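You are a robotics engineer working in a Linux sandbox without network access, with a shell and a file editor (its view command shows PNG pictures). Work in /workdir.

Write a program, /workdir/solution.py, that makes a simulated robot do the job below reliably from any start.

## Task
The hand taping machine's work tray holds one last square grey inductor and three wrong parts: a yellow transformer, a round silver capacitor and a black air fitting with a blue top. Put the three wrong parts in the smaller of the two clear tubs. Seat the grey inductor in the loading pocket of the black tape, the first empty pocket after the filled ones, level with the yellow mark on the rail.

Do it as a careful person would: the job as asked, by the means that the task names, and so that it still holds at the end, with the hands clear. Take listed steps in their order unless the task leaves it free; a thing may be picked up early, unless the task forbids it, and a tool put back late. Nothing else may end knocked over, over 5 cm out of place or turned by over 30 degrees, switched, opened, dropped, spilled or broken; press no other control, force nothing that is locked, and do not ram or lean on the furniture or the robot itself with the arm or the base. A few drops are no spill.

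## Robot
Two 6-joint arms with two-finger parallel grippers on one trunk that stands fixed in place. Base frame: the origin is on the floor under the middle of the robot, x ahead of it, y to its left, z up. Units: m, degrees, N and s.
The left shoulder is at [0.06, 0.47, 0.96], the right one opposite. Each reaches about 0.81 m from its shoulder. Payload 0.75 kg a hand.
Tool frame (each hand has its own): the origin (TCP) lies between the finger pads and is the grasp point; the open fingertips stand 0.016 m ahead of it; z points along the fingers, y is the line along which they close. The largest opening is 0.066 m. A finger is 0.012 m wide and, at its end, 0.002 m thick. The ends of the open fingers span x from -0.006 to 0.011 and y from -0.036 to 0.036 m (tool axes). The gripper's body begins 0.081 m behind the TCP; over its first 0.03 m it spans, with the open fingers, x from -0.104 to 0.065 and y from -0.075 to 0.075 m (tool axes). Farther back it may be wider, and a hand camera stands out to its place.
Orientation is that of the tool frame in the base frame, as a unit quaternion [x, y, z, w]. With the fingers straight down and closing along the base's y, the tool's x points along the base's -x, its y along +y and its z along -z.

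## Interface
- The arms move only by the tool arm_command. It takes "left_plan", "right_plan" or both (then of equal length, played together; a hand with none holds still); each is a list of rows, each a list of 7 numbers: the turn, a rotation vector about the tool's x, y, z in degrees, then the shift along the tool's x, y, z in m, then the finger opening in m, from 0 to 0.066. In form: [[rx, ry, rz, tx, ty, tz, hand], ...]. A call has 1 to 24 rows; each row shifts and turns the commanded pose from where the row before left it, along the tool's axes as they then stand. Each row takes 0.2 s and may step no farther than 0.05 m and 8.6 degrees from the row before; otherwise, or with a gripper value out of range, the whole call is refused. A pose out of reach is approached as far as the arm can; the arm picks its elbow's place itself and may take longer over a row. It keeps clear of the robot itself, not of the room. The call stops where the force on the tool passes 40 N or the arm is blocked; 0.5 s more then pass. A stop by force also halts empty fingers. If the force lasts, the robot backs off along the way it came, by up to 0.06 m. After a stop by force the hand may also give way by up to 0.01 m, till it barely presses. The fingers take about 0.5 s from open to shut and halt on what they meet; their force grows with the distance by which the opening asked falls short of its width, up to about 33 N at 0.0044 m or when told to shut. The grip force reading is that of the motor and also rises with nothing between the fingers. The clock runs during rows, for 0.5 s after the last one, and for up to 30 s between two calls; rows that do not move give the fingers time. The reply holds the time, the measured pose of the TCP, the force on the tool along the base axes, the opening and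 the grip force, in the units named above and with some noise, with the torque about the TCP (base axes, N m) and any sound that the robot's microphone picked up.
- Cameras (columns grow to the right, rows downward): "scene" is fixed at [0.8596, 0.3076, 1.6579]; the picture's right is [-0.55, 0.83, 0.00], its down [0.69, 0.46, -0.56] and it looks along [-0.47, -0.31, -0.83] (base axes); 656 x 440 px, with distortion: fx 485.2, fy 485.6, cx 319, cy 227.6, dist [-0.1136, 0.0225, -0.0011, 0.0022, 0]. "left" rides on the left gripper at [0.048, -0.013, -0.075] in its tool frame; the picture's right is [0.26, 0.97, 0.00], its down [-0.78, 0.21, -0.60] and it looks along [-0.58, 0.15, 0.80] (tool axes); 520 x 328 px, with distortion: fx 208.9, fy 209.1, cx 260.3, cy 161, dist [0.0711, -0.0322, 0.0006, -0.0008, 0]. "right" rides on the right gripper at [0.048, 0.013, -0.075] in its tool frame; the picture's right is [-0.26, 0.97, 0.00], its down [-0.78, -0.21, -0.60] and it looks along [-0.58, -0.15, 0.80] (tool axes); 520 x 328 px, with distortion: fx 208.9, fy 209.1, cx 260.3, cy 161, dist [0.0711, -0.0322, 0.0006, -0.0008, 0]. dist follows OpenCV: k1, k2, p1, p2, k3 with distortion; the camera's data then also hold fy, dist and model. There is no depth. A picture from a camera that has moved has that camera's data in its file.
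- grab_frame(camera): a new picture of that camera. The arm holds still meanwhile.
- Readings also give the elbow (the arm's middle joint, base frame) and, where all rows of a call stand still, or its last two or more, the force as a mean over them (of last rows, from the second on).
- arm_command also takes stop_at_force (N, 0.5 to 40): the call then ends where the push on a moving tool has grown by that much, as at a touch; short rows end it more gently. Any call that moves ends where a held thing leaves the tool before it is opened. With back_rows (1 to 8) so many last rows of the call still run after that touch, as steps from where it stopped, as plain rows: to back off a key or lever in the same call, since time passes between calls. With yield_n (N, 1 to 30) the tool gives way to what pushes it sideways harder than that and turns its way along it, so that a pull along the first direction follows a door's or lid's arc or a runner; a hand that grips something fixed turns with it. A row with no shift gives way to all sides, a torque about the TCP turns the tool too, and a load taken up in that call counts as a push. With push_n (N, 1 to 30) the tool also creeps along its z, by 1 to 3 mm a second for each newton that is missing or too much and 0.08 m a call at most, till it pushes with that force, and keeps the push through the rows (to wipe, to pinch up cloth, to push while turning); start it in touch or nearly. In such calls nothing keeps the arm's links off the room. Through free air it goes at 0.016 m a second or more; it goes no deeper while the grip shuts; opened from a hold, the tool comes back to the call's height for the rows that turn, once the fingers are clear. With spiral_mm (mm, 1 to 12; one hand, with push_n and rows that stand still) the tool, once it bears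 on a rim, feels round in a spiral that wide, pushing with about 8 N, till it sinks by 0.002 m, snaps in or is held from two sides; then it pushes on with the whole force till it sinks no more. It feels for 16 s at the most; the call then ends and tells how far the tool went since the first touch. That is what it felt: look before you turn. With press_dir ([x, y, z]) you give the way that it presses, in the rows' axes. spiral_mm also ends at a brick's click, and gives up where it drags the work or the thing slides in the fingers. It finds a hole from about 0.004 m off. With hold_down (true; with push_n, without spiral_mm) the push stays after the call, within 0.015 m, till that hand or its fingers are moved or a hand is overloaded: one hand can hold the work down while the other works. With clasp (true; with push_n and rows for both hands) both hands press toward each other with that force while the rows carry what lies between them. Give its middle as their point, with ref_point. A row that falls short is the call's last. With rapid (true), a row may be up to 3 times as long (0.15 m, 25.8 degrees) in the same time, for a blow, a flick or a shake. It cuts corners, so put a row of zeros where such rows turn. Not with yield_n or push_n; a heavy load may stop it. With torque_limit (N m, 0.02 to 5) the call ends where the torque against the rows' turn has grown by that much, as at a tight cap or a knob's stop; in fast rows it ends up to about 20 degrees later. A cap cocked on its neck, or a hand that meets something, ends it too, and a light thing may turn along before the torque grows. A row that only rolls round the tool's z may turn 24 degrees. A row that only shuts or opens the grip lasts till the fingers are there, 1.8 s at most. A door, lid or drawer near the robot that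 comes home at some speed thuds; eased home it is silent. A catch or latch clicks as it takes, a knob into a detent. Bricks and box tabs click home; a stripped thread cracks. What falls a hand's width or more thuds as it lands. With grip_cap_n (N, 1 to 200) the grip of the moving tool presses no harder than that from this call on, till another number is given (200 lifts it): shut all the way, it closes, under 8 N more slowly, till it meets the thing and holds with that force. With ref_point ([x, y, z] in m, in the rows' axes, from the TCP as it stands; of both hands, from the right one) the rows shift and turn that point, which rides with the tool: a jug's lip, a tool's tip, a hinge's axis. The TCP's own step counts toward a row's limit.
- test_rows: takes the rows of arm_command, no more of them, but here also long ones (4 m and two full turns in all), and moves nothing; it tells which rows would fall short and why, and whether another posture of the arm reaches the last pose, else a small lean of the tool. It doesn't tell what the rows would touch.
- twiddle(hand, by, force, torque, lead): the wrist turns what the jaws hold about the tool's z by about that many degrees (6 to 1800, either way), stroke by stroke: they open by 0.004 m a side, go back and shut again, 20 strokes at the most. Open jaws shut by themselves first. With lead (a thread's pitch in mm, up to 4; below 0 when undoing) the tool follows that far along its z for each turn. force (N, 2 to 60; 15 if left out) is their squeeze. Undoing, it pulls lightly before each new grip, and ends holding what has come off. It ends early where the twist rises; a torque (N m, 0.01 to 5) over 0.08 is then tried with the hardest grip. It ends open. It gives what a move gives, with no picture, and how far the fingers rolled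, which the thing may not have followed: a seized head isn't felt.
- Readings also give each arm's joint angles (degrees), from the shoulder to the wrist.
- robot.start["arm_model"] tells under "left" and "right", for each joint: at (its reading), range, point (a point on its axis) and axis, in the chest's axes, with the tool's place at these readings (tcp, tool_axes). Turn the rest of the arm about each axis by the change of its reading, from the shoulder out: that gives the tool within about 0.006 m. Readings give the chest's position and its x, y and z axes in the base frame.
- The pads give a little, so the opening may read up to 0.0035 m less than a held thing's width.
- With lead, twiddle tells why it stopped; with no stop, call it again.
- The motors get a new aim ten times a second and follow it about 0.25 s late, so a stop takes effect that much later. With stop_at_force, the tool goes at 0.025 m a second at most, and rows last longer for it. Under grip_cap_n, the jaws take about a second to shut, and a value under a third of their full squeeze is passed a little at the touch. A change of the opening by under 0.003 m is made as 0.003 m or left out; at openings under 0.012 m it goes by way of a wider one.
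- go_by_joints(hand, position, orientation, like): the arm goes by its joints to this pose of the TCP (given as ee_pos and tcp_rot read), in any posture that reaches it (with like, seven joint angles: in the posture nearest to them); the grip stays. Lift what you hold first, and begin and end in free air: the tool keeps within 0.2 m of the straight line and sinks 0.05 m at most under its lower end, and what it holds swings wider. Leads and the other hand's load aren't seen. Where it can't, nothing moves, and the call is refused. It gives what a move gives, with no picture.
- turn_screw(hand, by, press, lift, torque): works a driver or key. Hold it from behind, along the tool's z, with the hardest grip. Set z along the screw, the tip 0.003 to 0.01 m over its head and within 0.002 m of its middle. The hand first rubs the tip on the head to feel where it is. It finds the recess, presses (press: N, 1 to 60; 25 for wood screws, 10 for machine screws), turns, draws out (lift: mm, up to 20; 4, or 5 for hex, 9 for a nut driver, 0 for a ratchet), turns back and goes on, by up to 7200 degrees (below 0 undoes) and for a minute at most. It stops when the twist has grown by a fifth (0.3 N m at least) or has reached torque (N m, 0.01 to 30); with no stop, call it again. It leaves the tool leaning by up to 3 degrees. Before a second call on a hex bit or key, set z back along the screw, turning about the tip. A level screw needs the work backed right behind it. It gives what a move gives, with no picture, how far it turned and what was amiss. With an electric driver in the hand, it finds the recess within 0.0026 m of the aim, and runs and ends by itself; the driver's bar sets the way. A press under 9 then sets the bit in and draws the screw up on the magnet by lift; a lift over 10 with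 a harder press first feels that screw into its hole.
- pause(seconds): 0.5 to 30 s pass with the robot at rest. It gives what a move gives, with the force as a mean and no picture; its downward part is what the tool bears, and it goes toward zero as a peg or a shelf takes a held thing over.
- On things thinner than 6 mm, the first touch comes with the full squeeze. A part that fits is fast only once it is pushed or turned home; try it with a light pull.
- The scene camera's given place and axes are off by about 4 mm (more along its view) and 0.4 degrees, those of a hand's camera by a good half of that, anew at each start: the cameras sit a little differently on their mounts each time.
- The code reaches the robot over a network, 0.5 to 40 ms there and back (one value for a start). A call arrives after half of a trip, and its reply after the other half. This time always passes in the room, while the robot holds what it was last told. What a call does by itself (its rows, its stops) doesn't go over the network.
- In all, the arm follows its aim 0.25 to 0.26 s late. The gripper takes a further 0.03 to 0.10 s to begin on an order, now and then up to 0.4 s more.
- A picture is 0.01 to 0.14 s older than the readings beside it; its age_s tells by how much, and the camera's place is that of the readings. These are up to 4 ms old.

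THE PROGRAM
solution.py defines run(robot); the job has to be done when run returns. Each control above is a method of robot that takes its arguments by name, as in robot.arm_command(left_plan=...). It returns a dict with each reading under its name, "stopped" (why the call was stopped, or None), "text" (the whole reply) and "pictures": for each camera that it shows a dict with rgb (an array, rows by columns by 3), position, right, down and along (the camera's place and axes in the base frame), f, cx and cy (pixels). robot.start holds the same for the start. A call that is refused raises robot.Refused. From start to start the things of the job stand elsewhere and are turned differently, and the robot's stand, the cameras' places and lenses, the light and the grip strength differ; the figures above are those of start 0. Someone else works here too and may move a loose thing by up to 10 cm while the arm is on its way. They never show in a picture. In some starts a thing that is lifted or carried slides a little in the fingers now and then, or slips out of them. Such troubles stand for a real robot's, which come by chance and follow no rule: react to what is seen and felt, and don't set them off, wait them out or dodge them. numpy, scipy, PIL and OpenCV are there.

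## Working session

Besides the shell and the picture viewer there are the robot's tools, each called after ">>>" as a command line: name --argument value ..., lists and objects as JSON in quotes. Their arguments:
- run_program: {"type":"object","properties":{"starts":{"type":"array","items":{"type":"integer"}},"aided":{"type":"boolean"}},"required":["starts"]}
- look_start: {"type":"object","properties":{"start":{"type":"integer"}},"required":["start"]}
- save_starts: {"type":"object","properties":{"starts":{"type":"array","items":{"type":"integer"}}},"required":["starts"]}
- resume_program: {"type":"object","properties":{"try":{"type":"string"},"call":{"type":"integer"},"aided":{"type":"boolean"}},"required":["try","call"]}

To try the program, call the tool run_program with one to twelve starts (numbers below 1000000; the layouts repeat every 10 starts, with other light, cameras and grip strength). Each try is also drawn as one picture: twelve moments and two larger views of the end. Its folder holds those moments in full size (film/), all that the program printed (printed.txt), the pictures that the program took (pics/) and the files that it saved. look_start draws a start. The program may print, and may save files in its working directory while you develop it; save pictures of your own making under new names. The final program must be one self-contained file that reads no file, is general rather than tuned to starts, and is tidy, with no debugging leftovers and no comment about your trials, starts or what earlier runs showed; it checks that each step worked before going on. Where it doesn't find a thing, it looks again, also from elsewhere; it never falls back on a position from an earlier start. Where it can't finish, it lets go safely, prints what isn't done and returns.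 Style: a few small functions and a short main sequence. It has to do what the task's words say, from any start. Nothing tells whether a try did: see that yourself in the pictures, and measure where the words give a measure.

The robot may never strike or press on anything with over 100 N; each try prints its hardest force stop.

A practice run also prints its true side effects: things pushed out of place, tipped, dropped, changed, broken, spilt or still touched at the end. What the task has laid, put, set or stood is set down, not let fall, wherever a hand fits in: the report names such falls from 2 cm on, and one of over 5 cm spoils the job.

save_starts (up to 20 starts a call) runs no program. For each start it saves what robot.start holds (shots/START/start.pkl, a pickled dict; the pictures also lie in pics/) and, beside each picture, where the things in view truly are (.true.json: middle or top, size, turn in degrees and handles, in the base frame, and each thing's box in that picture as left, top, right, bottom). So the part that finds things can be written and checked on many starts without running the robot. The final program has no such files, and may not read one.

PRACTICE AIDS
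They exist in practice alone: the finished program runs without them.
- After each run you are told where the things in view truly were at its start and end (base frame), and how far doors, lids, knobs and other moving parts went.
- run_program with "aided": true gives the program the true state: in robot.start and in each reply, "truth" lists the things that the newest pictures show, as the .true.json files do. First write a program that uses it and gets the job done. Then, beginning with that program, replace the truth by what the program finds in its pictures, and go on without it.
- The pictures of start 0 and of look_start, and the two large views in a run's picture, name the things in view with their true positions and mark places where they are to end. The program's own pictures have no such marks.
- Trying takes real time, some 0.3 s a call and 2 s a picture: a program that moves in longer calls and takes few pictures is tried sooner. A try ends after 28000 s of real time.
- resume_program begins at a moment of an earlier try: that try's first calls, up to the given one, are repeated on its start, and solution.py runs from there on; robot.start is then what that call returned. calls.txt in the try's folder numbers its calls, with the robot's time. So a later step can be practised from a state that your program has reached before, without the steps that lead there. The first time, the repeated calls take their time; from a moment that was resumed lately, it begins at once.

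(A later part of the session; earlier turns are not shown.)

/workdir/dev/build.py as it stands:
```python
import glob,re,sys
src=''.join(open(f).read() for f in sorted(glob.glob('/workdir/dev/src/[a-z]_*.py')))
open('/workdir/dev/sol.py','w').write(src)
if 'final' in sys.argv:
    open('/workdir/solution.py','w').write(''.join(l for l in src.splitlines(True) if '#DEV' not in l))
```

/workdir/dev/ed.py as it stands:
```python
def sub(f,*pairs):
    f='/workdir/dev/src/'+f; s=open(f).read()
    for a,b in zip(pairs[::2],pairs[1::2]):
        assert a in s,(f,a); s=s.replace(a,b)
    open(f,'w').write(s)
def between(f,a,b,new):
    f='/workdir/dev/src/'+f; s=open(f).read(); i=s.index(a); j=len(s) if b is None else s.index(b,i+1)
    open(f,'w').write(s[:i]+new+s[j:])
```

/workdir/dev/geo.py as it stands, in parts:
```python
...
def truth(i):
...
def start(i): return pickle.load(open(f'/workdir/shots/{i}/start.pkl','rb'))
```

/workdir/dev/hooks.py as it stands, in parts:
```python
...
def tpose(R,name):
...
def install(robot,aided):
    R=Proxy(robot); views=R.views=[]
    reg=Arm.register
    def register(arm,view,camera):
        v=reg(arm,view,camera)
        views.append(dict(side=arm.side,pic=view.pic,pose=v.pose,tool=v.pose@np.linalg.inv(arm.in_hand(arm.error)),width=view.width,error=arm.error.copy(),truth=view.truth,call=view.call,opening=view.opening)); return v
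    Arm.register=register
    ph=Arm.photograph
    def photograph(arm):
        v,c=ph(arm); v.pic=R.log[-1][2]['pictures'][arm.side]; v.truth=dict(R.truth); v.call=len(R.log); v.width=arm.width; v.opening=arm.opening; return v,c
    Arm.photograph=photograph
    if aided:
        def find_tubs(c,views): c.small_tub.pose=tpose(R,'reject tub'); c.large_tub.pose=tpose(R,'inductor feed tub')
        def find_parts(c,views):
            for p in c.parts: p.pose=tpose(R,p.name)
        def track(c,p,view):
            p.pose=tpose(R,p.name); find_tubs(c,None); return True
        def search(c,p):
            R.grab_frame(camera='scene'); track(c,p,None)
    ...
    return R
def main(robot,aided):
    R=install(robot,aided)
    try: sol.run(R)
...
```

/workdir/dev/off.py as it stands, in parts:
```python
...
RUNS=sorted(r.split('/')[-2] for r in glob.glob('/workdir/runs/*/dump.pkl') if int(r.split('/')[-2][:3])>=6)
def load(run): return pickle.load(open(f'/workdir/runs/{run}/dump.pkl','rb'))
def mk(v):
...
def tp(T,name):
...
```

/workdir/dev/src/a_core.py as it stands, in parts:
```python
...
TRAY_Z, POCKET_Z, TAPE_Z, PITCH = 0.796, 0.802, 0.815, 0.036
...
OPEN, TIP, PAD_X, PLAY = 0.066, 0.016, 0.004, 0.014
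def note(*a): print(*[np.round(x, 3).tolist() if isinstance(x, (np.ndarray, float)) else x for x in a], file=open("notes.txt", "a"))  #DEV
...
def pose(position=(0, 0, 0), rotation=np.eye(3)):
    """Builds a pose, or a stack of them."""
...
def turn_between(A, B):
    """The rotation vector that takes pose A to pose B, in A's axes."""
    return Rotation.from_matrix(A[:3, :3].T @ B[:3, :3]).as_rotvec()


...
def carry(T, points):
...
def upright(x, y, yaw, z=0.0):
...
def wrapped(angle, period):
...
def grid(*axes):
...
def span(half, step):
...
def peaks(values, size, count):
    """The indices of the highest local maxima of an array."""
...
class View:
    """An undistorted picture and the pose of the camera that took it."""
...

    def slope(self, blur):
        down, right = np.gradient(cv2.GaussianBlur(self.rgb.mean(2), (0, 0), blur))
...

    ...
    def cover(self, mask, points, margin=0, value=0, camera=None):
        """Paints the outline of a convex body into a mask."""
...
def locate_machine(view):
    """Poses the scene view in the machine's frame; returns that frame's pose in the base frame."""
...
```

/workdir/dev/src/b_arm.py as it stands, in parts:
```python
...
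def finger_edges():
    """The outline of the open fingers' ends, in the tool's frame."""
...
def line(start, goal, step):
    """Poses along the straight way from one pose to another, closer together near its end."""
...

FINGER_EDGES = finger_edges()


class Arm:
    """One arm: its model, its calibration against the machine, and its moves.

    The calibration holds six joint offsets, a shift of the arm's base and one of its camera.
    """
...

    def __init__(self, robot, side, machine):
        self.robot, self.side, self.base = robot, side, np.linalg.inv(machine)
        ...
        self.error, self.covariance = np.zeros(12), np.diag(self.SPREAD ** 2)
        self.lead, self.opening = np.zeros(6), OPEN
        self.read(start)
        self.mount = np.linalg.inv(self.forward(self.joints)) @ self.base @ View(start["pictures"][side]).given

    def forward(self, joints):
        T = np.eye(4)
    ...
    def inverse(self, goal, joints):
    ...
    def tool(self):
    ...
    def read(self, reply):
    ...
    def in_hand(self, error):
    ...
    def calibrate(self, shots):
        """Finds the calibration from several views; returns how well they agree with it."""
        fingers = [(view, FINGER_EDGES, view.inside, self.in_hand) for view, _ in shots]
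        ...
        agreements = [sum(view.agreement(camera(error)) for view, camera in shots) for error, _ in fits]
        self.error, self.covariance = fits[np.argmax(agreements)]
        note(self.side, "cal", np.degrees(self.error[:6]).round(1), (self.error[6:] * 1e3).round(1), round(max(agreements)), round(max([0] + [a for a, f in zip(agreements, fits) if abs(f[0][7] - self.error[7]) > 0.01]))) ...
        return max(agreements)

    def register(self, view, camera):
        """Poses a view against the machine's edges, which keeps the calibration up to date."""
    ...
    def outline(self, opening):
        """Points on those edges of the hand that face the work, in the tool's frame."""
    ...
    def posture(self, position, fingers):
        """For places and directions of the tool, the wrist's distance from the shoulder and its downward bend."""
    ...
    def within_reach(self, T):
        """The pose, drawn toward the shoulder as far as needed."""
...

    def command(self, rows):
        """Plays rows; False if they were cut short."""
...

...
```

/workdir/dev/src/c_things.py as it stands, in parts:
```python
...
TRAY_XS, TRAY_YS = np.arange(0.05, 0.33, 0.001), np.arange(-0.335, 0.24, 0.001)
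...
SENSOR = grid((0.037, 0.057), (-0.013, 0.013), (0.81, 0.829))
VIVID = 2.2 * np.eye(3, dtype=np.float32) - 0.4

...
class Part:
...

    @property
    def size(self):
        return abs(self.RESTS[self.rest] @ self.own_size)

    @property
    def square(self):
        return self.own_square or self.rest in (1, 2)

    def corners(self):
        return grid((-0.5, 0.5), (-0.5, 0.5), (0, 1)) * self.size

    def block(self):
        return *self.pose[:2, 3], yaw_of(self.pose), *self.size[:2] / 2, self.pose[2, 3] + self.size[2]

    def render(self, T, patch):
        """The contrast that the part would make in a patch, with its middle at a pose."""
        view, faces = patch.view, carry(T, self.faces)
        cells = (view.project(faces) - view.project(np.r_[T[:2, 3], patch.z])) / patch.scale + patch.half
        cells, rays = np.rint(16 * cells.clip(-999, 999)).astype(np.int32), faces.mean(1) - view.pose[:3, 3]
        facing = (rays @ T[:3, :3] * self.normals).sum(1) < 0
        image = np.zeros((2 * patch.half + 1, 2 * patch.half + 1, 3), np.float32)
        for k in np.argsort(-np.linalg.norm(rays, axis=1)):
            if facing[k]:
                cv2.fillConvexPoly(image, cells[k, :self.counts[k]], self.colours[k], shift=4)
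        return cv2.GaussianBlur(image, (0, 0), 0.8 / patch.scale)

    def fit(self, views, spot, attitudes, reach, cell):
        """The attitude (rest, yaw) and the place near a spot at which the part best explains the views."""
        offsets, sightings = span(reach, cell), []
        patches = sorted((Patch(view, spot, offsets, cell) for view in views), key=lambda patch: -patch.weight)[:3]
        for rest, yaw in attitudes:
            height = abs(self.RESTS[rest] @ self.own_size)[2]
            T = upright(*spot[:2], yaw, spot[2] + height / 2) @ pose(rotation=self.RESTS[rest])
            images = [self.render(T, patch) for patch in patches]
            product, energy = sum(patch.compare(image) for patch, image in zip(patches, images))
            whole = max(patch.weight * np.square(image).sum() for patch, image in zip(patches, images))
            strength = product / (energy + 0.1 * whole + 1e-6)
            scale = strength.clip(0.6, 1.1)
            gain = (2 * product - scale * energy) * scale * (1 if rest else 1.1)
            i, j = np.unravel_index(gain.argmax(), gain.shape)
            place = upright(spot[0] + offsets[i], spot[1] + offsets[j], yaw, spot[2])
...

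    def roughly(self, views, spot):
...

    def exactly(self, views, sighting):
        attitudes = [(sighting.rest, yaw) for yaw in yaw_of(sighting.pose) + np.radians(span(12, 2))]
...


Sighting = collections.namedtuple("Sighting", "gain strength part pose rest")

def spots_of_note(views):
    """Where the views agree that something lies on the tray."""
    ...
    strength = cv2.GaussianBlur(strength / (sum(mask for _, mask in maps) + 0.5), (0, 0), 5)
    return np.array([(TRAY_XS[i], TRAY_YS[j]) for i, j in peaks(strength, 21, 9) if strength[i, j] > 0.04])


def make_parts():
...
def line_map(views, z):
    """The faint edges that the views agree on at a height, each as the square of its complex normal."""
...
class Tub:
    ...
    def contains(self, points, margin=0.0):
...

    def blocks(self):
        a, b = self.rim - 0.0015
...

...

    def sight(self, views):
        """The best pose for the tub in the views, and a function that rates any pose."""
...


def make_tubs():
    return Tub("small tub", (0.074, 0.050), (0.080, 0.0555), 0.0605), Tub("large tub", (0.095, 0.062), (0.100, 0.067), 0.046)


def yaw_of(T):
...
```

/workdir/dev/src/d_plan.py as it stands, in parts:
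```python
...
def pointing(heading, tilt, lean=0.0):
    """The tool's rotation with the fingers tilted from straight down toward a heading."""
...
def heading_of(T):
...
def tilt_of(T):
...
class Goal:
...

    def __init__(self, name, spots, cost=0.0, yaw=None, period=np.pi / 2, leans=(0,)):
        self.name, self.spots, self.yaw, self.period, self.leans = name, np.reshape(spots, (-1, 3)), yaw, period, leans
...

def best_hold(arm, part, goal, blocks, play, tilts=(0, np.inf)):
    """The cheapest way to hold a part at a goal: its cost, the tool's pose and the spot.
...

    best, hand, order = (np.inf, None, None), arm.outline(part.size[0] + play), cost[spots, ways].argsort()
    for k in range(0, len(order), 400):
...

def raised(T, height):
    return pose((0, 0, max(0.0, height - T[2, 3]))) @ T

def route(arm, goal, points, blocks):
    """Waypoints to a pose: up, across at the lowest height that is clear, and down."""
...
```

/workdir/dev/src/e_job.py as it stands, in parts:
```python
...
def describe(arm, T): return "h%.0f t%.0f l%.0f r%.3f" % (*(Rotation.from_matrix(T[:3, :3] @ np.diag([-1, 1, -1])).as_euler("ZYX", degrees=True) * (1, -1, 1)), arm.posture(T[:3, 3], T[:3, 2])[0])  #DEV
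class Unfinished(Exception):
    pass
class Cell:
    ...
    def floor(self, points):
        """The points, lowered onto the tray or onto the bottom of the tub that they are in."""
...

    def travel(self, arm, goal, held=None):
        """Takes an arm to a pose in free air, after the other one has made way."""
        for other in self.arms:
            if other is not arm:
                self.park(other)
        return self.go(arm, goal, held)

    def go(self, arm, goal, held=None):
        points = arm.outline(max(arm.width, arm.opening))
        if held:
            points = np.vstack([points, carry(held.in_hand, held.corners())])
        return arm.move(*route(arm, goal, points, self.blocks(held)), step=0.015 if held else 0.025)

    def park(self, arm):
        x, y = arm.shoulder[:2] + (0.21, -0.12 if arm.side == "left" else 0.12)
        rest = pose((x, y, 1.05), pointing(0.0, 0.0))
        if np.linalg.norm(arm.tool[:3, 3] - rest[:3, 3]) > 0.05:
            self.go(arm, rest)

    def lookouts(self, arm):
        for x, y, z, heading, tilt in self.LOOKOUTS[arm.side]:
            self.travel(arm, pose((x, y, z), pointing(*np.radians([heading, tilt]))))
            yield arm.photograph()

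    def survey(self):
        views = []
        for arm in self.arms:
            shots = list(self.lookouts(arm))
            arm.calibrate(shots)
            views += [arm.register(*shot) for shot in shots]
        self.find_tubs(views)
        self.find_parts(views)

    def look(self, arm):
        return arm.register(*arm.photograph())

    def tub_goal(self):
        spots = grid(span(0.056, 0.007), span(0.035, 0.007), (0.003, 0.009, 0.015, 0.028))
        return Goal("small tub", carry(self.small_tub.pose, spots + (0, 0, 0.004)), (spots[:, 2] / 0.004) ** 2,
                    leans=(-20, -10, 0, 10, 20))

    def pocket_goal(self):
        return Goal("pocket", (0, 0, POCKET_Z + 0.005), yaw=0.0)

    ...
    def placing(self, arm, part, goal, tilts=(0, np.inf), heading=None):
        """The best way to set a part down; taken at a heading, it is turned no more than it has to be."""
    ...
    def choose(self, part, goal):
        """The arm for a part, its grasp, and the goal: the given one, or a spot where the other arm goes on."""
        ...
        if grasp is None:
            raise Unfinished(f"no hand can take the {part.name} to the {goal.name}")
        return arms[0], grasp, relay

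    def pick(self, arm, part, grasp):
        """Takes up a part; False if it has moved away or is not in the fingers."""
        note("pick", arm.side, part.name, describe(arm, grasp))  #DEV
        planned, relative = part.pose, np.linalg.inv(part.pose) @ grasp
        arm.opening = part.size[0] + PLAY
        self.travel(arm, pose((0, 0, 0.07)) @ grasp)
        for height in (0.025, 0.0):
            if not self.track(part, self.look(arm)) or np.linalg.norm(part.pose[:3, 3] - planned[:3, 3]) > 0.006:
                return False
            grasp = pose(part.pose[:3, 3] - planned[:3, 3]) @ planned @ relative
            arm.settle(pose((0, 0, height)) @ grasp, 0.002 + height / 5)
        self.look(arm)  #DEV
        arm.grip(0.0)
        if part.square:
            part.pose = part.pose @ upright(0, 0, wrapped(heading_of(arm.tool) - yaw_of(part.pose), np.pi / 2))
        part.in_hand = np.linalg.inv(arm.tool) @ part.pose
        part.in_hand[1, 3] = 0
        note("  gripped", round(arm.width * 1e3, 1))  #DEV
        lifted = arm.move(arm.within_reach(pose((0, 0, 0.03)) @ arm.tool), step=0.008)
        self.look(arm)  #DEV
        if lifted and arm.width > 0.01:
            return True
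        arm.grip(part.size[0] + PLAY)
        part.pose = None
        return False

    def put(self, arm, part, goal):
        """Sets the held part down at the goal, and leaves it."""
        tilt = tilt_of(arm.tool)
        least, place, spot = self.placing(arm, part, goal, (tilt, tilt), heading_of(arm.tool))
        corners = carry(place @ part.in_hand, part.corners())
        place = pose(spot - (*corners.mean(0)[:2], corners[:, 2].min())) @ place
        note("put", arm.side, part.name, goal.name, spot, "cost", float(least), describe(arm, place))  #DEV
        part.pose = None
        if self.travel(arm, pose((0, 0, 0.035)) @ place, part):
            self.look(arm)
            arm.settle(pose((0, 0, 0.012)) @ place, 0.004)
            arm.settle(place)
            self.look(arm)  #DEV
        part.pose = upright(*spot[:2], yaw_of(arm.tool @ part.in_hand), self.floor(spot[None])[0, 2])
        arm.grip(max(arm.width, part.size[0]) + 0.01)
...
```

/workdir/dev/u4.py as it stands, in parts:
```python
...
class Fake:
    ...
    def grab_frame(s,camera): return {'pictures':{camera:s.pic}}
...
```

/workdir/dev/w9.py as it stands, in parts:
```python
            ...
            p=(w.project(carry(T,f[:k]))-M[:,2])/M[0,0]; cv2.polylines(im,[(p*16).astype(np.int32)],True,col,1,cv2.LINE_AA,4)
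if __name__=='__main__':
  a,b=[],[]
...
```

```bash
cd /workdir/dev && python3 - <<'E'
from ed import *
between('b_arm.py','    def command(',None,'''    @property
    def holding(self):
        return self.opening == 0 and self.width > 0.008

    def command(self, rows):
        """Plays rows; False if they were cut short."""
        for k in range(0, len(rows), 24):
            reply = self.robot.arm_command(**{self.side + "_plan": np.array(rows[k:k + 24]).tolist()})
            self.read(reply)
            if reply["stopped"]:
                note("STOPPED", reply["stopped"][:90], self.tool[:3, 3], self.width)  #DEV
                self.lead = np.zeros(6)
            if self.opening == 0 and not self.holding:
                self.opening = 0.015
                raise Mishap("the fingers are empty")
            if reply["stopped"]:
                return False
        return True

    def rows(self, goal, step):
        """Rows that take the tool straight to a pose, leading each joint by what its friction takes up."""
        joints, aim, rows = self.joints, self.forward(self.joints + self.lead), []
        for T in line(self.tool, goal, step):
            change = self.inverse(pose(-self.error[6:9]) @ T, joints + self.error[:6]) - self.error[:6] - joints
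            change[abs(change) < 0.0015] = 0
            joints = joints + change
            self.lead = np.select([change > 0, change < 0], [self.LEAD_UP, self.LEAD_DOWN], self.lead)
            for after in line(aim, self.forward(joints + self.lead), 0.035):
                shift = aim[:3, :3].T @ (after[:3, 3] - aim[:3, 3])
                rows.append([*np.degrees(turn_between(aim, after)), *shift, self.opening])
                aim = after
        return rows

    def move(self, goal, step=0.006):
        """Goes to a pose. Near full reach the joints' friction alone can trip the force stop; there it goes on."""
        for _ in range(10):
            if self.command(self.rows(goal, step)):
                return
            if self.posture(self.tool[:3, 3], self.tool[:3, 2])[0] < 0.565:
                break
        raise Mishap(f"the {self.side} arm is blocked")

    def settle(self, goal, tolerance):
        """Moves slowly to a pose near by, and again while the tool rests too far from it."""
        for _ in range(3):
            self.move(goal)
            note("  settle", ((self.tool[:3, 3] - goal[:3, 3]) * 1e3).round(1))  #DEV
            if np.linalg.norm(self.tool[:3, 3] - goal[:3, 3]) < tolerance:
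                break

    def grip(self, opening):
        self.opening = opening
        for _ in range(3):
            if self.command([[0] * 6 + [opening]] * 2):
                break
''')
sub('b_arm.py','''FINGER_EDGES = finger_edges()

''','''FINGER_EDGES = finger_edges()


class Mishap(Exception):
    """A step went wrong; it may be tried again."""

''','self.lead, self.opening = np.zeros(6), OPEN','self.lead, self.opening, self.calibrated = np.zeros(6), OPEN, False',
'"""Finds the calibration from several views; returns how well they agree with it."""','"""Finds the calibration from several views, if they show the machine well enough."""',
'''        self.error, self.covariance = fits[np.argmax(agreements)]
''','''        if max(agreements) > 250:
            (self.error, self.covariance), self.calibrated = fits[np.argmax(agreements)], True
''','''        return max(agreements)

''','''
''')
sub('d_plan.py','''def raised(T, height):''','''def viewpoint(arm, target, turn_away, tilt, distance):
    """A pose from which the hand's camera sees a target well clear of the fingers."""
    outward = target[:2] - arm.shoulder[:2]
    rotation = pointing(np.arctan2(outward[1], outward[0]) + np.radians(turn_away), np.radians(tilt))
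    return pose(target - rotation @ (arm.mount[:3, 3] + distance * np.array([-0.17, 0, 0.985])), rotation)


def lifted(T, height):
    return pose((0, 0, height)) @ T


def raised(T, height):''','return pose((0, 0, max(0.0, height - T[2, 3]))) @ T','return lifted(T, max(0.0, height - T[2, 3]))')
between('e_job.py','class Unfinished','    def blocks(','''def find_machine(robot):
    """The machine's pose in the base frame, and the robot's latest readings."""
    readings = shot = robot.start
    for _ in range(3):
        machine = locate_machine(View(shot["pictures"]["scene"]))
        if machine is not None:
            return machine, readings
        up_and_back = [[0, 0, 0, 0.01, 0, -0.02, OPEN]] * 2
        readings = robot.arm_command(left_plan=up_and_back, right_plan=up_and_back)
        shot = robot.grab_frame(camera="scene")
    raise Mishap("the machine was not found")


class Cell:
    """The two arms, and what is known of the things on the tray."""
    LOOKOUTS = {"left": [(-0.03, 0.11, 1.0, 0, 0), (-0.02, -0.06, 1.03, -20, 12), (0.05, 0.08, 1.0, -10, 10),
                         (0.04, 0.12, 1.03, -10, 22), (0.08, 0.0, 1.02, -25, 32)],
                "right": [(-0.03, -0.12, 1.0, 20, 0), (0.0, -0.24, 1.03, 5, 14), (0.05, -0.22, 1.0, 10, 10),
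                          (0.06, -0.14, 1.02, 30, 30), (0.10, -0.26, 1.02, 10, 30)]}

    def __init__(self, robot):
        self.parts = make_parts()
        self.tubs = self.small_tub, self.large_tub = make_tubs()
        machine, readings = find_machine(robot)
        self.arms = [Arm(robot, side, machine, readings) for side in self.LOOKOUTS]

''')
sub('b_arm.py','def __init__(self, robot, side, machine):','def __init__(self, robot, side, machine, readings):',
'''@ self.base @ View(start["pictures"][side]).given
''','''@ self.base @ View(start["pictures"][side]).given
        self.read(readings)
''')
between('e_job.py','    def travel(','    def tub_goal','''    def travel(self, arm, goal, held=None):
        """Takes an arm to a pose in free air, after the other one has made way."""
        for other in self.arms:
            if other is not arm:
                self.park(other)
        self.go(arm, goal, held)

    def go(self, arm, goal, held=None):
        points = arm.outline(max(arm.width, arm.opening))
        if held:
            points = np.vstack([points, carry(held.in_hand, held.corners())])
        for waypoint in route(arm, goal, points, self.blocks(held)):
            if not np.allclose(waypoint, arm.tool, atol=0.004):
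                arm.move(waypoint, step=0.015 if held else 0.025)

    def park(self, arm):
        x, y = arm.shoulder[:2] + (0.21, -0.12 if arm.side == "left" else 0.12)
        rest = pose((x, y, 1.05), pointing(0.0, 0.0))
        if np.linalg.norm(arm.tool[:3, 3] - rest[:3, 3]) > 0.05:
            self.go(arm, rest)

    def withdraw(self, arm):
        """Lifts an empty hand above the tubs, and opens it wide."""
        arm.move(arm.within_reach(raised(arm.tool, self.small_tub.top + 0.035)), step=0.01)
        arm.opening = OPEN

    def photograph(self, arm, poses, held=None):
        shots = []
        for T in poses:
            self.travel(arm, T, held)
            shots.append(arm.photograph())
        return shots

    def look(self, arm):
        return arm.register(*arm.photograph())

    def inspect(self, arm, target, turns, tilt, distance, held=None):
        """Views of one place from several sides."""
        poses = [viewpoint(arm, target, turn_away, tilt, distance) for turn_away in turns]
        return [arm.register(*shot) for shot in self.photograph(arm, poses, held)]

    def survey(self, wanted):
        """Looks the tray over for the tubs and some parts; again, from other places, while any is missing."""
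        views = []
        for shift in ((0, 0, 0), (0.03, -0.05, -0.03), (0.05, 0.05, -0.02)):
            for arm in self.arms:
                arm.opening = OPEN
                shots = self.photograph(arm, [pose(np.add(lookout[:3], shift), pointing(*np.radians(lookout[3:])))
                                              for lookout in self.LOOKOUTS[arm.side]])
                if not arm.calibrated:
                    arm.calibrate(shots)
                views += [arm.register(*shot) for shot in shots if arm.calibrated]
            if all(arm.calibrated for arm in self.arms) and all([tub.find(views) for tub in self.tubs]):
                if self.find_parts(views, wanted):
                    return
        if any(tub.pose is None for tub in self.tubs):
            raise Mishap("the tubs were not found")

    def find_parts(self, views, wanted):
        """Finds parts wherever the views show them; True if all were found."""
        views = [view.copy() for view in views]
        for part in wanted:
            part.pose = None
        tried = []
        while missing := [part for part in wanted if part.pose is None]:
            for part in self.parts:
                part.hide(views)
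            spots = [spot for spot in self.floor(spots_of_note(views))
                     if all(np.linalg.norm(spot - old) > 0.005 for old in tried)]
            if not spots:
                break
            tried.append(spots[0])
            best = max((part.roughly(views, spots[0]) for part in missing), key=lambda sighting: sighting.gain)
            best.part.adopt(views, best)
        return not missing

    def track(self, part, view):
        """Finds a part again near where it was; False if it is no longer there."""
        for other in self.parts:
            if other is not part:
                other.hide([view])
        attitudes = [(part.rest, yaw) for yaw in yaw_of(part.pose) + np.radians(span(45, 15))]
        return part.adopt([view], part.fit([view], part.pose[:3, 3], attitudes, 0.01, 0.001))

''')
between('e_job.py','    def pick(',None,'''    def pick(self, arm, part, grasp):
        """Takes up a part; False if it turns out not to stand as expected."""
        note("pick", arm.side, part.name, describe(arm, grasp))  #DEV
        planned = part.pose
        arm.opening = part.size[:2].max() + PLAY
        self.travel(arm, lifted(grasp, 0.045))
        for height, tolerance in ((0.018, 0.008), (0.0, 0.003)):
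            if not self.track(part, self.look(arm)):
                return False
            shift, twist = part.pose[:3, 3] - planned[:3, 3], yaw_of(np.linalg.inv(planned) @ part.pose)
            if np.linalg.norm(shift) > 0.007 or part.square and abs(wrapped(twist, np.pi / 2)) > 0.25:
                return False
            arm.settle(lifted(pose(shift) @ grasp, height), tolerance)
        part.taken_at = arm.tool
        arm.grip(0.0)
        if part.square:
            part.pose = part.pose @ upright(0, 0, wrapped(heading_of(arm.tool) - yaw_of(part.pose), np.pi / 2))
        part.in_hand = np.linalg.inv(arm.tool) @ part.pose
        part.in_hand[1, 3] = 0
        note("  gripped", round(arm.width * 1e3, 1))  #DEV
        arm.move(arm.within_reach(lifted(arm.tool, 0.03)), step=0.008)
        self.look(arm)  #DEV
        return True

    def set_down(self, arm, part, place, tolerance):
        """Carries the held part to a pose of the tool, lets go of it there and lifts the hand clear."""
        self.travel(arm, lifted(place, 0.035), part)
        self.look(arm)
        arm.move(lifted(place, 0.012))
        arm.settle(place, tolerance)
        self.look(arm)  #DEV
        part.pose = arm.tool @ part.in_hand
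        part.pose = upright(*part.pose[:2, 3], yaw_of(part.pose), self.floor(part.pose[None, :3, 3])[0, 2])
        arm.grip(max(arm.width, part.size[:2].max()) + 0.01)
        self.withdraw(arm)

    def put(self, arm, part, goal):
        """Sets the held part down at a goal."""
        tilt = tilt_of(arm.tool)
        least, place, spot = self.placing(arm, part, goal, (tilt, tilt), heading_of(arm.tool))
        if place is None:
            raise Mishap(f"there is no room at the {goal.name}")
        corners = carry(place @ part.in_hand, part.corners())
        place = pose(spot - (*corners.mean(0)[:2], corners[:, 2].min())) @ place
        note("put", arm.side, part.name, goal.name, spot, "cost", float(least), describe(arm, place))  #DEV
        if goal.name == "small tub": self.inspect(arm, self.small_tub.pose[:3, 3] + (0, 0, 0.03), (-15, 15), 20, 0.27, part)  #DEV
        self.set_down(arm, part, place, goal.tolerance)

    def check(self, arm, part, goal):
        """Looks where a part has come to rest."""
        if goal.name == "pocket":
            views = self.inspect(arm, np.array([0, 0, TAPE_Z]), (-40, 0, 40), 25, 0.17)
            part.pose = upright(0, 0, 0, POCKET_Z)
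        elif goal.name == "small tub":
            views = self.inspect(arm, self.small_tub.pose[:3, 3] + (0, 0, 0.01), (-35, 0, 35), 18, 0.25)
            self.small_tub.follow(views)
            self.find_parts(views, [other for other in self.parts if other is part or self.in_small_tub(other)])
        else:
            self.find_parts(self.inspect(arm, part.pose[:3, 3], (0,), 15, 0.19), [part])

    def recover(self, arm, part):
        """After a mishap: a part still held goes back to where it was, and the hand is lifted clear."""
        if arm.holding:
            self.set_down(arm, part, lifted(part.taken_at, 0.002), 0.005)
        self.withdraw(arm)
        part.pose = None

    def deliver(self, part, make_goal, arrived):
        """Brings a part to its goal, unless it is seen to be there."""
        for _ in range(8):
            if part.pose is None:
                self.survey(self.parts)
            if part.pose is None:
                raise Mishap("it was not found")
            if arrived(part):
                return
            arm, grasp, goal = self.choose(part, make_goal())
            try:
                if self.pick(arm, part, grasp):
                    self.put(arm, part, goal)
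                    self.check(arm, part, goal)
                else:
                    self.withdraw(arm)
            except Mishap as mishap:
                note("MISHAP", str(mishap))  #DEV
                self.recover(arm, part)
        raise Mishap("too many attempts failed")

    def in_small_tub(self, part):
        return part.pose is not None and self.small_tub.contains(part.pose[None, :3, 3])[0]

    def in_pocket(self, part):
        return abs(part.pose[:2, 3]).max() < 0.007


def run(robot):
    cell = Cell(robot)
    cell.survey(cell.parts)
    *wrong_parts, inductor = cell.parts
    steps = [(part, cell.tub_goal, cell.in_small_tub) for part in wrong_parts] * 2
    for part, make_goal, arrived in steps + [(inductor, cell.pocket_goal, cell.in_pocket)]:
        try:
            cell.deliver(part, make_goal, arrived)
        except Mishap as mishap:
            print(f"Not done: the {part.name} is not known to be in the {make_goal().name}: {mishap}.")
    for arm in cell.arms:
        cell.park(arm)
''')
sub('e_job.py','raise Unfinished(f"no hand can take the {part.name} to the {goal.name}")','raise Mishap("no hand can take it there")',
'leans=(-20, -10, 0, 10, 20))','leans=(-20, -10, 0, 10, 20), tolerance=0.008)','POCKET_Z + 0.005), yaw=0.0)','POCKET_Z + 0.005), yaw=0.0, tolerance=0.003)')
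between('d_plan.py','    def __init__(self, name, spots','def best_hold','''    def __init__(self, name, spots, cost=0.0, yaw=None, leans=(0,), tolerance=0.005):
        self.name, self.spots, self.yaw, self.period = name, np.reshape(spots, (-1, 3)), yaw, np.pi / 2
        self.cost, self.leans, self.tolerance = cost + np.zeros(len(self.spots)), leans, tolerance


''')
sub('d_plan.py','arm.outline(part.size[0] + play)','arm.outline(part.size[:2].max() + play)')
sub('a_core.py','''    def slope(self, blur):''','''    def copy(self):
        """A copy with a mask of its own."""
        twin = copy.copy(self)
        twin.free = self.free.copy()
        return twin

    def slope(self, blur):''')
between('c_things.py','    def exactly(','Sighting = ','''    def adopt(self, views, rough):
        """Refines a sighting and takes it for the part's pose; False, and no pose, if it is too faint."""
        attitudes = [(rough.rest, yaw) for yaw in yaw_of(rough.pose) + np.radians(span(12, 2))]
        fine = self.fit(views, rough.pose[:3, 3], attitudes, 0.004, 0.0005)
        self.pose, self.rest = fine.pose if fine.strength > 0.55 else None, fine.rest
        note("  see", self.name[:3], "r%d s%.2f" % (fine.rest, fine.strength), fine.pose[:2, 3], round(np.degrees(yaw_of(fine.pose))), TRUTH(self, fine.pose))  #DEV
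        return self.pose is not None

    def hide(self, views):
        """Masks the part out of views, if its place is known."""
        for view in views if self.pose is not None else ():
            view.cover(view.free, carry(self.pose, self.corners()), 2)


def TRUTH(thing, T): return ""  #DEV
''')
between('c_things.py','    def sight(','def make_tubs','''    def best_place(self, maps, axes):
        """The best of a grid of places, refined, and its support."""
        support = np.concatenate([self.support(maps, grid([x], *axes[1:])) for x in axes[0]])
        near = grid(span(0.003, 0.001), span(0.003, 0.001), np.radians(span(2.5, 0.5)))
        places = np.vstack([near + [axis[k] for axis, k in zip(axes, peak)]
                            for peak in peaks(support.reshape([len(axis) for axis in axes]), 5, 12)])
        support = self.support(maps, places)
        self.debug = places, support  #DEV
        return places[support.argmax()], support.max()

    def line_maps(self, views):
        return [line_map(views, z) for z in (TRAY_Z + 0.004, self.top)]

    def find(self, views):
        """Looks for the tub all over the tray; True if it is found."""
        axes = TRAY_XS[55:-55:3], TRAY_YS[55:-55:3], np.radians(np.arange(0, 180, 3))
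        place, support = self.best_place(self.line_maps(views), axes)
        self.pose = upright(*place) if support > 24 else None
        note(self.name, place, round(support, 1), TRUTH(self, upright(*place)))  #DEV
        return self.pose is not None

    def follow(self, views):
        """Corrects the tub's pose if the views show clearly that it has shifted."""
        maps, old = self.line_maps(views), np.r_[self.pose[:2, 3], yaw_of(self.pose)]
        place, support = self.best_place(maps, [a + span(*b) for a, b in zip(old, [(0.04, 0.003)] * 2 + [(0.4, 0.05)])])
        note("  tub", (place - old) * (1e3, 1e3, 57.3), round(support, 1), round(self.support(maps, old[None])[0], 1), TRUTH(self, upright(*place)))  #DEV
        if support > 1.2 * self.support(maps, old[None])[0]:
            self.pose = upright(*place)


''')
sub('c_things.py','''for i, j in peaks(strength, 21, 9) if strength[i, j] > 0.04])''','''for i, j in peaks(strength, 21, 9)
                     if strength[i, j] > 0.04]).reshape(-1, 2)''')
s=open('hooks.py').read()
i=s.index('    if aided:'); j=s.index('    return R')
s=s[:i]+'''    def TRUTH(thing,T):
        n={'small tub':'reject tub','large tub':'inductor feed tub'}.get(thing.name,thing.name)
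        if n not in R.truth: return ''
        U=tpose(R,n); return 'err(%.1f,%.1f,%.0f%s)'%(*(T-U)[:2,3]*1e3,np.degrees(wrapped(yaw_of(T)-yaw_of(U),np.pi/2)),' LYING' if R.truth[n].get('tilt',0)>20 else '')
    sol.TRUTH=TRUTH
'''+s[j:]
s=s.replace("v.pic=R.log","v.pic=R.log").replace("def main(robot,aided):","def main(robot,aided=False):")
open('hooks.py','w').write(s)
E
python3 build.py && python3 -c "import sol" && cat > /workdir/solution.py <<'E'
import sys; sys.path.insert(0,'/workdir/dev')
import hooks
def run(robot): hooks.main(robot)
E
cat > w7.py <<'E'
from off import *
import time,sys,hooks,os
os.chdir('/tmp')
class C(Cell):
    def __init__(s): s.parts=make_parts(); s.tubs=s.small_tub,s.large_tub=make_tubs()
def tr(T):
    def TRUTH(thing,P):
        n={'small tub':'reject tub','large tub':'inductor feed tub'}.get(thing.name,thing.name)
        U=tp(T,n); return 'err(%.1f,%.1f,%.0f)'%(*(P-U)[:2,3]*1e3,np.degrees(wrapped(yaw_of(P)-yaw_of(U),np.pi/2)))
    return TRUTH
if __name__=='__main__':
  for run in (sys.argv[1:] or RUNS[:12]):
    D=load(run); V=[mk(v) for v in D['views'][:8 if run<'009' else 10]]; T=V[-1].truth; c=C(); t=time.time(); out=[]
    sol.note=lambda *a: out.append(' '.join(str(x) for x in a if isinstance(x,str)).replace('  see ','')); sol.TRUTH=tr(T)
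    c.small_tub.pose=tp(T,'reject tub'); c.large_tub.pose=tp(T,'inductor feed tub')
    print(run[-7:],c.find_parts(V,c.parts),' | '.join(out),'%.0fs'%(time.time()-t))
E
python3 w7.py
```

```text
_start5 True tra r0 s0.94 err(1.0,-0.5,1) | air r0 s0.86 err(2.0,1.0,32) | ind r0 s0.84 err(1.0,-0.5,2) | cap r0 s1.05 err(0.5,-1.0,-3) 4s
_start1 True tra r0 s0.98 err(1.0,0.0,0) | air r0 s0.89 err(2.0,1.0,-16) | ind r0 s0.82 err(1.0,-0.5,0) | cap r0 s1.04 err(1.5,-0.5,1) 4s
_start5 True tra r0 s0.94 err(1.0,0.0,1) | air r0 s0.86 err(2.0,1.0,24) | ind r0 s0.83 err(1.0,-0.5,-2) | cap r0 s1.05 err(0.5,-0.5,-1) 4s
_start8 True tra r0 s0.93 err(1.0,-0.5,-1) | air r0 s0.89 err(2.0,2.0,6) | ind r0 s0.88 err(1.0,0.5,-2) | cap r0 s1.12 err(0.5,-1.0,4) 4s
start10 True air r0 s0.89 err(2.0,1.5,-8) | tra r0 s0.86 err(1.5,0.0,-2) | ind r0 s0.82 err(0.5,1.0,5) | cap r0 s0.98 err(1.0,-0.5,3) 4s
start12 True air r0 s0.85 err(2.0,1.5,4) | ind r0 s0.84 err(0.5,0.0,-4) | tra r0 s0.76 err(1.0,0.0,0) | cap r0 s1.11 err(1.0,0.0,3) 4s
start13 True air r0 s0.84 err(1.5,1.5,14) | tra r0 s0.86 err(1.0,-0.5,0) | ind r0 s0.89 err(1.0,-0.5,4) | cap r0 s1.07 err(0.5,-0.5,0) 4s
start14 True air r0 s0.93 err(2.0,1.0,-19) | tra r0 s0.90 err(1.0,0.5,-1) | ind r0 s0.86 err(1.0,0.0,-2) | cap r0 s1.04 err(1.5,0.5,1) 4s
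start16 True air r0 s0.94 err(2.0,1.5,42) | tra r0 s0.92 err(1.0,-0.5,0) | ind r0 s0.89 err(1.0,-0.5,1) | cap r0 s1.06 err(1.0,0.0,-1) 4s
start17 True air r0 s0.90 err(2.0,1.0,-9) | tra r0 s0.85 err(1.0,-0.5,0) | ind r0 s0.81 err(1.0,0.0,1) | cap r0 s0.95 err(1.5,-1.0,-7) 4s
start19 True air r0 s0.90 err(1.5,2.0,-12) | ind r0 s0.97 err(1.0,-0.5,0) | tra r0 s0.92 err(1.0,-0.5,3) | cap r0 s1.21 err(1.0,0.0,-1) 4s
start21 True air r0 s0.94 err(2.0,1.5,34) | tra r0 s0.96 err(1.0,1.0,2) | ind r0 s0.94 err(1.0,0.0,-4) | cap r3 s0.47 err(203.5,40.5,3) | cap r0 s0.88 err(1.0,0.0,-1) 5s
```

```bash
cd /workdir/dev && python3 - <<'E'
from ed import *
between('e_job.py','    def find_parts(','    def track(','''    def find_parts(self, views, wanted):
        """Finds parts wherever the views show them, the clear cases first; True if all were found."""
        views = [view.copy() for view in views]
        for part in wanted:
            part.pose = None
        for least in (0.75, FAINTEST):
            tried = []
            while missing := [part for part in wanted if part.pose is None]:
                for part in self.parts:
                    part.hide(views)
                spots = [spot for spot in self.floor(spots_of_note(views))
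                         if all(np.linalg.norm(spot - old) > 0.005 for old in tried)]
                if not spots:
                    break
                tried.append(spots[0])
                best = max((part.roughly(views, spots[0]) for part in missing), key=lambda sighting: sighting.gain)
                best.part.adopt(views, best, least)
        return not missing

''')
sub('c_things.py','def adopt(self, views, rough):','def adopt(self, views, rough, least=FAINTEST):','fine.strength > 0.55','fine.strength > least',
'''VIVID = 2.2''','''FAINTEST = 0.55
VIVID = 2.2''')
E
python3 build.py
```

```text
(no output)
```

>>> run_program --starts '[13,10,8,21]' --aided true

```text
start 13: the program ran to its end; ended at 795 s after 558 calls; force stops 2, the hardest at 40 N; side effects: none; picture: runs/010_start13/film.png
truly, at the start (base frame, m): transformer middle [0.48, -0.081, 0.803], turned 47.0 degrees; far hand taper reject tub middle [0.635, -0.024, 0.826], turned -93.0 degrees; capacitor middle [0.522, -0.061, 0.804], turned -128.0 degrees; air fitting middle [0.47, 0.342, 0.807], turned 99.0 degrees; inductor middle [0.579, 0.143, 0.807], turned -84.0 degrees; far hand taper loading pocket top [0.39, 0.16, 0.802], turned -90.0 degrees; far hand taper feed button middle [0.308, -0.01, 0.778], slid to -0.0 (shut 0.0, open 0.004); inductor feed tub middle [0.55, 0.201, 0.818], turned -86.0 degrees
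truly, at the end (base frame, m): 
truly, parts that move: far hand taper feed button slides from 0 (shut) to 4 (open) mm: -0 at the start, -0 to -0 on the way, -0 at the end; far hand taper supply spindle turns from 0 (shut) to 360 (open) degrees: -0.1 at the start, -0.1 to -0.1 on the way, -0.1 at the end; far hand taper sealing head slides from 0 (shut) to 11 (open) mm: -0 at the start, -0 to -0 on the way, -0 at the end; far hand taper heat dial turns from 0 (shut) to 210 (open) degrees: 140 at the start, 140 to 140 on the way, 140 at the end
Not done: the transformer is not known to be in the small tub: no hand can take it there.
Not done: the capacitor is not known to be in the small tub: no hand can take it there.
Not done: the air fitting is not known to be in the small tub: too many attempts failed.
Not done: the transformer is not known to be in the small tub: no hand can take it there.
Not done: the capacitor is not known to be in the small tub: no hand can take it there.
Not done: the air fitting is not known to be in the small tub: too many attempts failed.

start 10: the program ran to its end; ended at 1181 s after 1041 calls; force stops 0; side effects: none; picture: runs/010_start10/film.png
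truly, at the start (base frame, m): transformer middle [0.495, -0.035, 0.803], turned 8.0 degrees; far hand taper reject tub middle [0.616, -0.064, 0.826], turned -106.0 degrees; capacitor middle [0.462, -0.103, 0.804], turned -44.0 degrees; air fitting middle [0.59, 0.289, 0.807], turned -19.0 degrees; inductor middle [0.542, 0.101, 0.807], turned -84.0 degrees; far hand taper loading pocket top [0.39, 0.16, 0.802], turned -90.0 degrees; inductor feed tub middle [0.514, 0.16, 0.818], turned -86.0 degrees; far hand taper feed button middle [0.308, -0.01, 0.778], slid to -0.0 (shut 0.0, open 0.004)
truly, at the end (base frame, m): transformer middle [0.467, -0.003, 0.803], turned 52.0 degrees; far hand taper reject tub middle [0.616, -0.064, 0.826], turned -106.0 degrees; capacitor middle [0.47, -0.05, 0.804], turned -43.0 degrees; air fitting middle [0.515, -0.021, 0.807], turned -147.0 degrees; inductor middle [0.391, 0.16, 0.809], turned -85.0 degrees; far hand taper loading pocket top [0.39, 0.16, 0.802], turned -90.0 degrees; narrow carrier tape reel middle [0.459, -0.58, 0.828], turned 90.0 degrees; inductor feed tub middle [0.514, 0.16, 0.818], turned -86.0 degrees; far hand taper sealing head middle [0.39, 0.66, 0.834], slid to -0.0 (shut 0.0, open 0.011); far hand taper feed button middle [0.308, -0.01, 0.778], slid to -0.0 (shut 0.0, open 0.004); far hand taper power switch middle [0.577, 0.66, 0.975], turned to 25.0 degrees (shut -25.0, open 25.0)
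truly, parts that move: far hand taper feed button slides from 0 (shut) to 4 (open) mm: -0 at the start, -0 to -0 on the way, -0 at the end; far hand taper supply spindle turns from 0 (shut) to 360 (open) degrees: -0.1 at the start, -0.1 to -0.1 on the way, -0.1 at the end; far hand taper sealing head slides from 0 (shut) to 11 (open) mm: -0 at the start, -0 to -0 on the way, -0 at the end; far hand taper power switch turns from -25 (shut) to 25 (open) degrees: 25 at the start, 25 to 25 on the way, 25 at the end; far hand taper heat dial turns from 0 (shut) to 210 (open) degrees: 140 at the start, 140 to 140 on the way, 140 at the end; far hand taper emergency stop button slides from 0 (shut) to 12 (open) mm: 0 at the start, 0 to 0 on the way, 0 at the end
Not done: the transformer is not known to be in the small tub: too many attempts failed.
Not done: the capacitor is not known to be in the small tub: too many attempts failed.
Not done: the air fitting is not known to be in the small tub: too many attempts failed.
Not done: the transformer is not known to be in the small tub: too many attempts failed.
Not done: the capacitor is not known to be in the small tub: too many attempts failed.
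Not done: the air fitting is not known to be in the small tub: too many attempts failed.

start 8: the program ran to its end; ended at 670 s after 572 calls; force stops 0; side effects: none; picture: runs/010_start8/film.png
truly, at the start (base frame, m): transformer middle [0.537, -0.078, 0.803], turned 70.0 degrees; far hand taper reject tub middle [0.671, -0.14, 0.826], turned 84.0 degrees; capacitor middle [0.58, -0.183, 0.804], turned -56.0 degrees; air fitting middle [0.618, 0.224, 0.807], turned 21.0 degrees; inductor middle [0.629, 0.034, 0.807], turned -84.0 degrees; far hand taper loading pocket top [0.44, 0.06, 0.802], turned -90.0 degrees; far hand taper feed button middle [0.358, -0.11, 0.778], slid to -0.0 (shut 0.0, open 0.004); inductor feed tub middle [0.6, 0.093, 0.818], turned -86.0 degrees
truly, at the end (base frame, m): transformer middle [0.538, -0.058, 0.803], turned 44.0 degrees; far hand taper reject tub middle [0.671, -0.14, 0.826], turned 84.0 degrees; capacitor middle [0.513, -0.105, 0.804], turned -64.0 degrees; air fitting middle [0.602, -0.197, 0.805], turned 179.0 degrees; inductor middle [0.437, 0.057, 0.809], turned -85.0 degrees; far hand taper loading pocket top [0.44, 0.06, 0.802], turned -90.0 degrees; far hand taper sealing head middle [0.44, 0.56, 0.834], slid to -0.0 (shut 0.0, open 0.011); far hand taper feed button middle [0.358, -0.11, 0.778], slid to -0.0 (shut 0.0, open 0.004); far hand taper power switch middle [0.627, 0.56, 0.975], turned to 25.0 degrees (shut -25.0, open 25.0); far hand taper heat dial middle [0.629, 0.55, 0.885], turned to 140.0 degrees (shut 0.0, open 210.0)
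truly, parts that move: far hand taper feed button slides from 0 (shut) to 4 (open) mm: -0 at the start, -0 to -0 on the way, -0 at the end; far hand taper sealing head slides from 0 (shut) to 11 (open) mm: -0 at the start, -0 to -0 on the way, -0 at the end; far hand taper power switch turns from -25 (shut) to 25 (open) degrees: 25 at the start, 25 to 25 on the way, 25 at the end; far hand taper heat dial turns from 0 (shut) to 210 (open) degrees: 140 at the start, 140 to 140 on the way, 140 at the end; far hand taper emergency stop button slides from 0 (shut) to 12 (open) mm: 0 at the start, 0 to 0 on the way, 0 at the end
Not done: the transformer is not known to be in the small tub: too many attempts failed.
Not done: the capacitor is not known to be in the small tub: too many attempts failed.
Not done: the air fitting is not known to be in the small tub: no hand can take it there.
Not done: the transformer is not known to be in the small tub: too many attempts failed.
Not done: the capacitor is not known to be in the small tub: no hand can take it there.
Not done: the air fitting is not known to be in the small tub: no hand can take it there.

start 21: the program ran to its end; ended at 911 s after 664 calls; force stops 0; side effects: none; picture: runs/010_start21/film.png
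truly, at the start (base frame, m): transformer middle [0.501, 0.029, 0.803], turned 107.0 degrees; far hand taper reject tub middle [0.62, -0.007, 0.826], turned -177.0 degrees; capacitor middle [0.473, -0.1, 0.804], turned 108.0 degrees; air fitting middle [0.582, 0.326, 0.807], turned -136.0 degrees; inductor middle [0.579, 0.122, 0.807], turned -84.0 degrees; far hand taper loading pocket top [0.39, 0.16, 0.802], turned -90.0 degrees; inductor feed tub middle [0.55, 0.18, 0.818], turned -86.0 degrees; far hand taper feed button middle [0.308, -0.01, 0.778], slid to -0.0 (shut 0.0, open 0.004)
truly, at the end (base frame, m): transformer middle [0.459, 0.014, 0.803], turned 119.0 degrees; far hand taper reject tub middle [0.62, -0.007, 0.826], turned -177.0 degrees; capacitor middle [0.473, -0.058, 0.804], turned 133.0 degrees; air fitting middle [0.473, -0.022, 0.805], turned 146.0 degrees; inductor middle [0.387, 0.16, 0.809], turned -89.0 degrees; far hand taper loading pocket top [0.39, 0.16, 0.802], turned -90.0 degrees; narrow carrier tape reel middle [0.459, -0.58, 0.828], turned 90.0 degrees; far hand taper sealing head middle [0.39, 0.66, 0.834], slid to -0.0 (shut 0.0, open 0.011); inductor feed tub middle [0.55, 0.18, 0.818], turned -86.0 degrees; far hand taper feed button middle [0.308, -0.01, 0.778], slid to -0.0 (shut 0.0, open 0.004); far hand taper power switch middle [0.577, 0.66, 0.975], turned to 25.0 degrees (shut -25.0, open 25.0)
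truly, parts that move: far hand taper feed button slides from 0 (shut) to 4 (open) mm: -0 at the start, -0 to -0 on the way, -0 at the end; far hand taper supply spindle turns from 0 (shut) to 360 (open) degrees: -0.1 at the start, -0.1 to -0.1 on the way, -0.1 at the end; far hand taper sealing head slides from 0 (shut) to 11 (open) mm: -0 at the start, -0 to -0 on the way, -0 at the end; far hand taper power switch turns from -25 (shut) to 25 (open) degrees: 25 at the start, 25 to 25 on the way, 25 at the end; far hand taper heat dial turns from 0 (shut) to 210 (open) degrees: 140 at the start, 140 to 140 on the way, 140 at the end; far hand taper emergency stop button slides from 0 (shut) to 12 (open) mm: 0 at the start, 0 to 0 on the way, 0 at the end
Not done: the transformer is not known to be in the small tub: too many attempts failed.
Not done: the capacitor is not known to be in the small tub: no hand can take it there.
Not done: the air fitting is not known to be in the small tub: too many attempts failed.
Not done: the transformer is not known to be in the small tub: no hand can take it there.
Not done: the capacitor is not known to be in the small tub: no hand can take it there.
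Not done: the air fitting is not known to be in the small tub: too many attempts failed.
```

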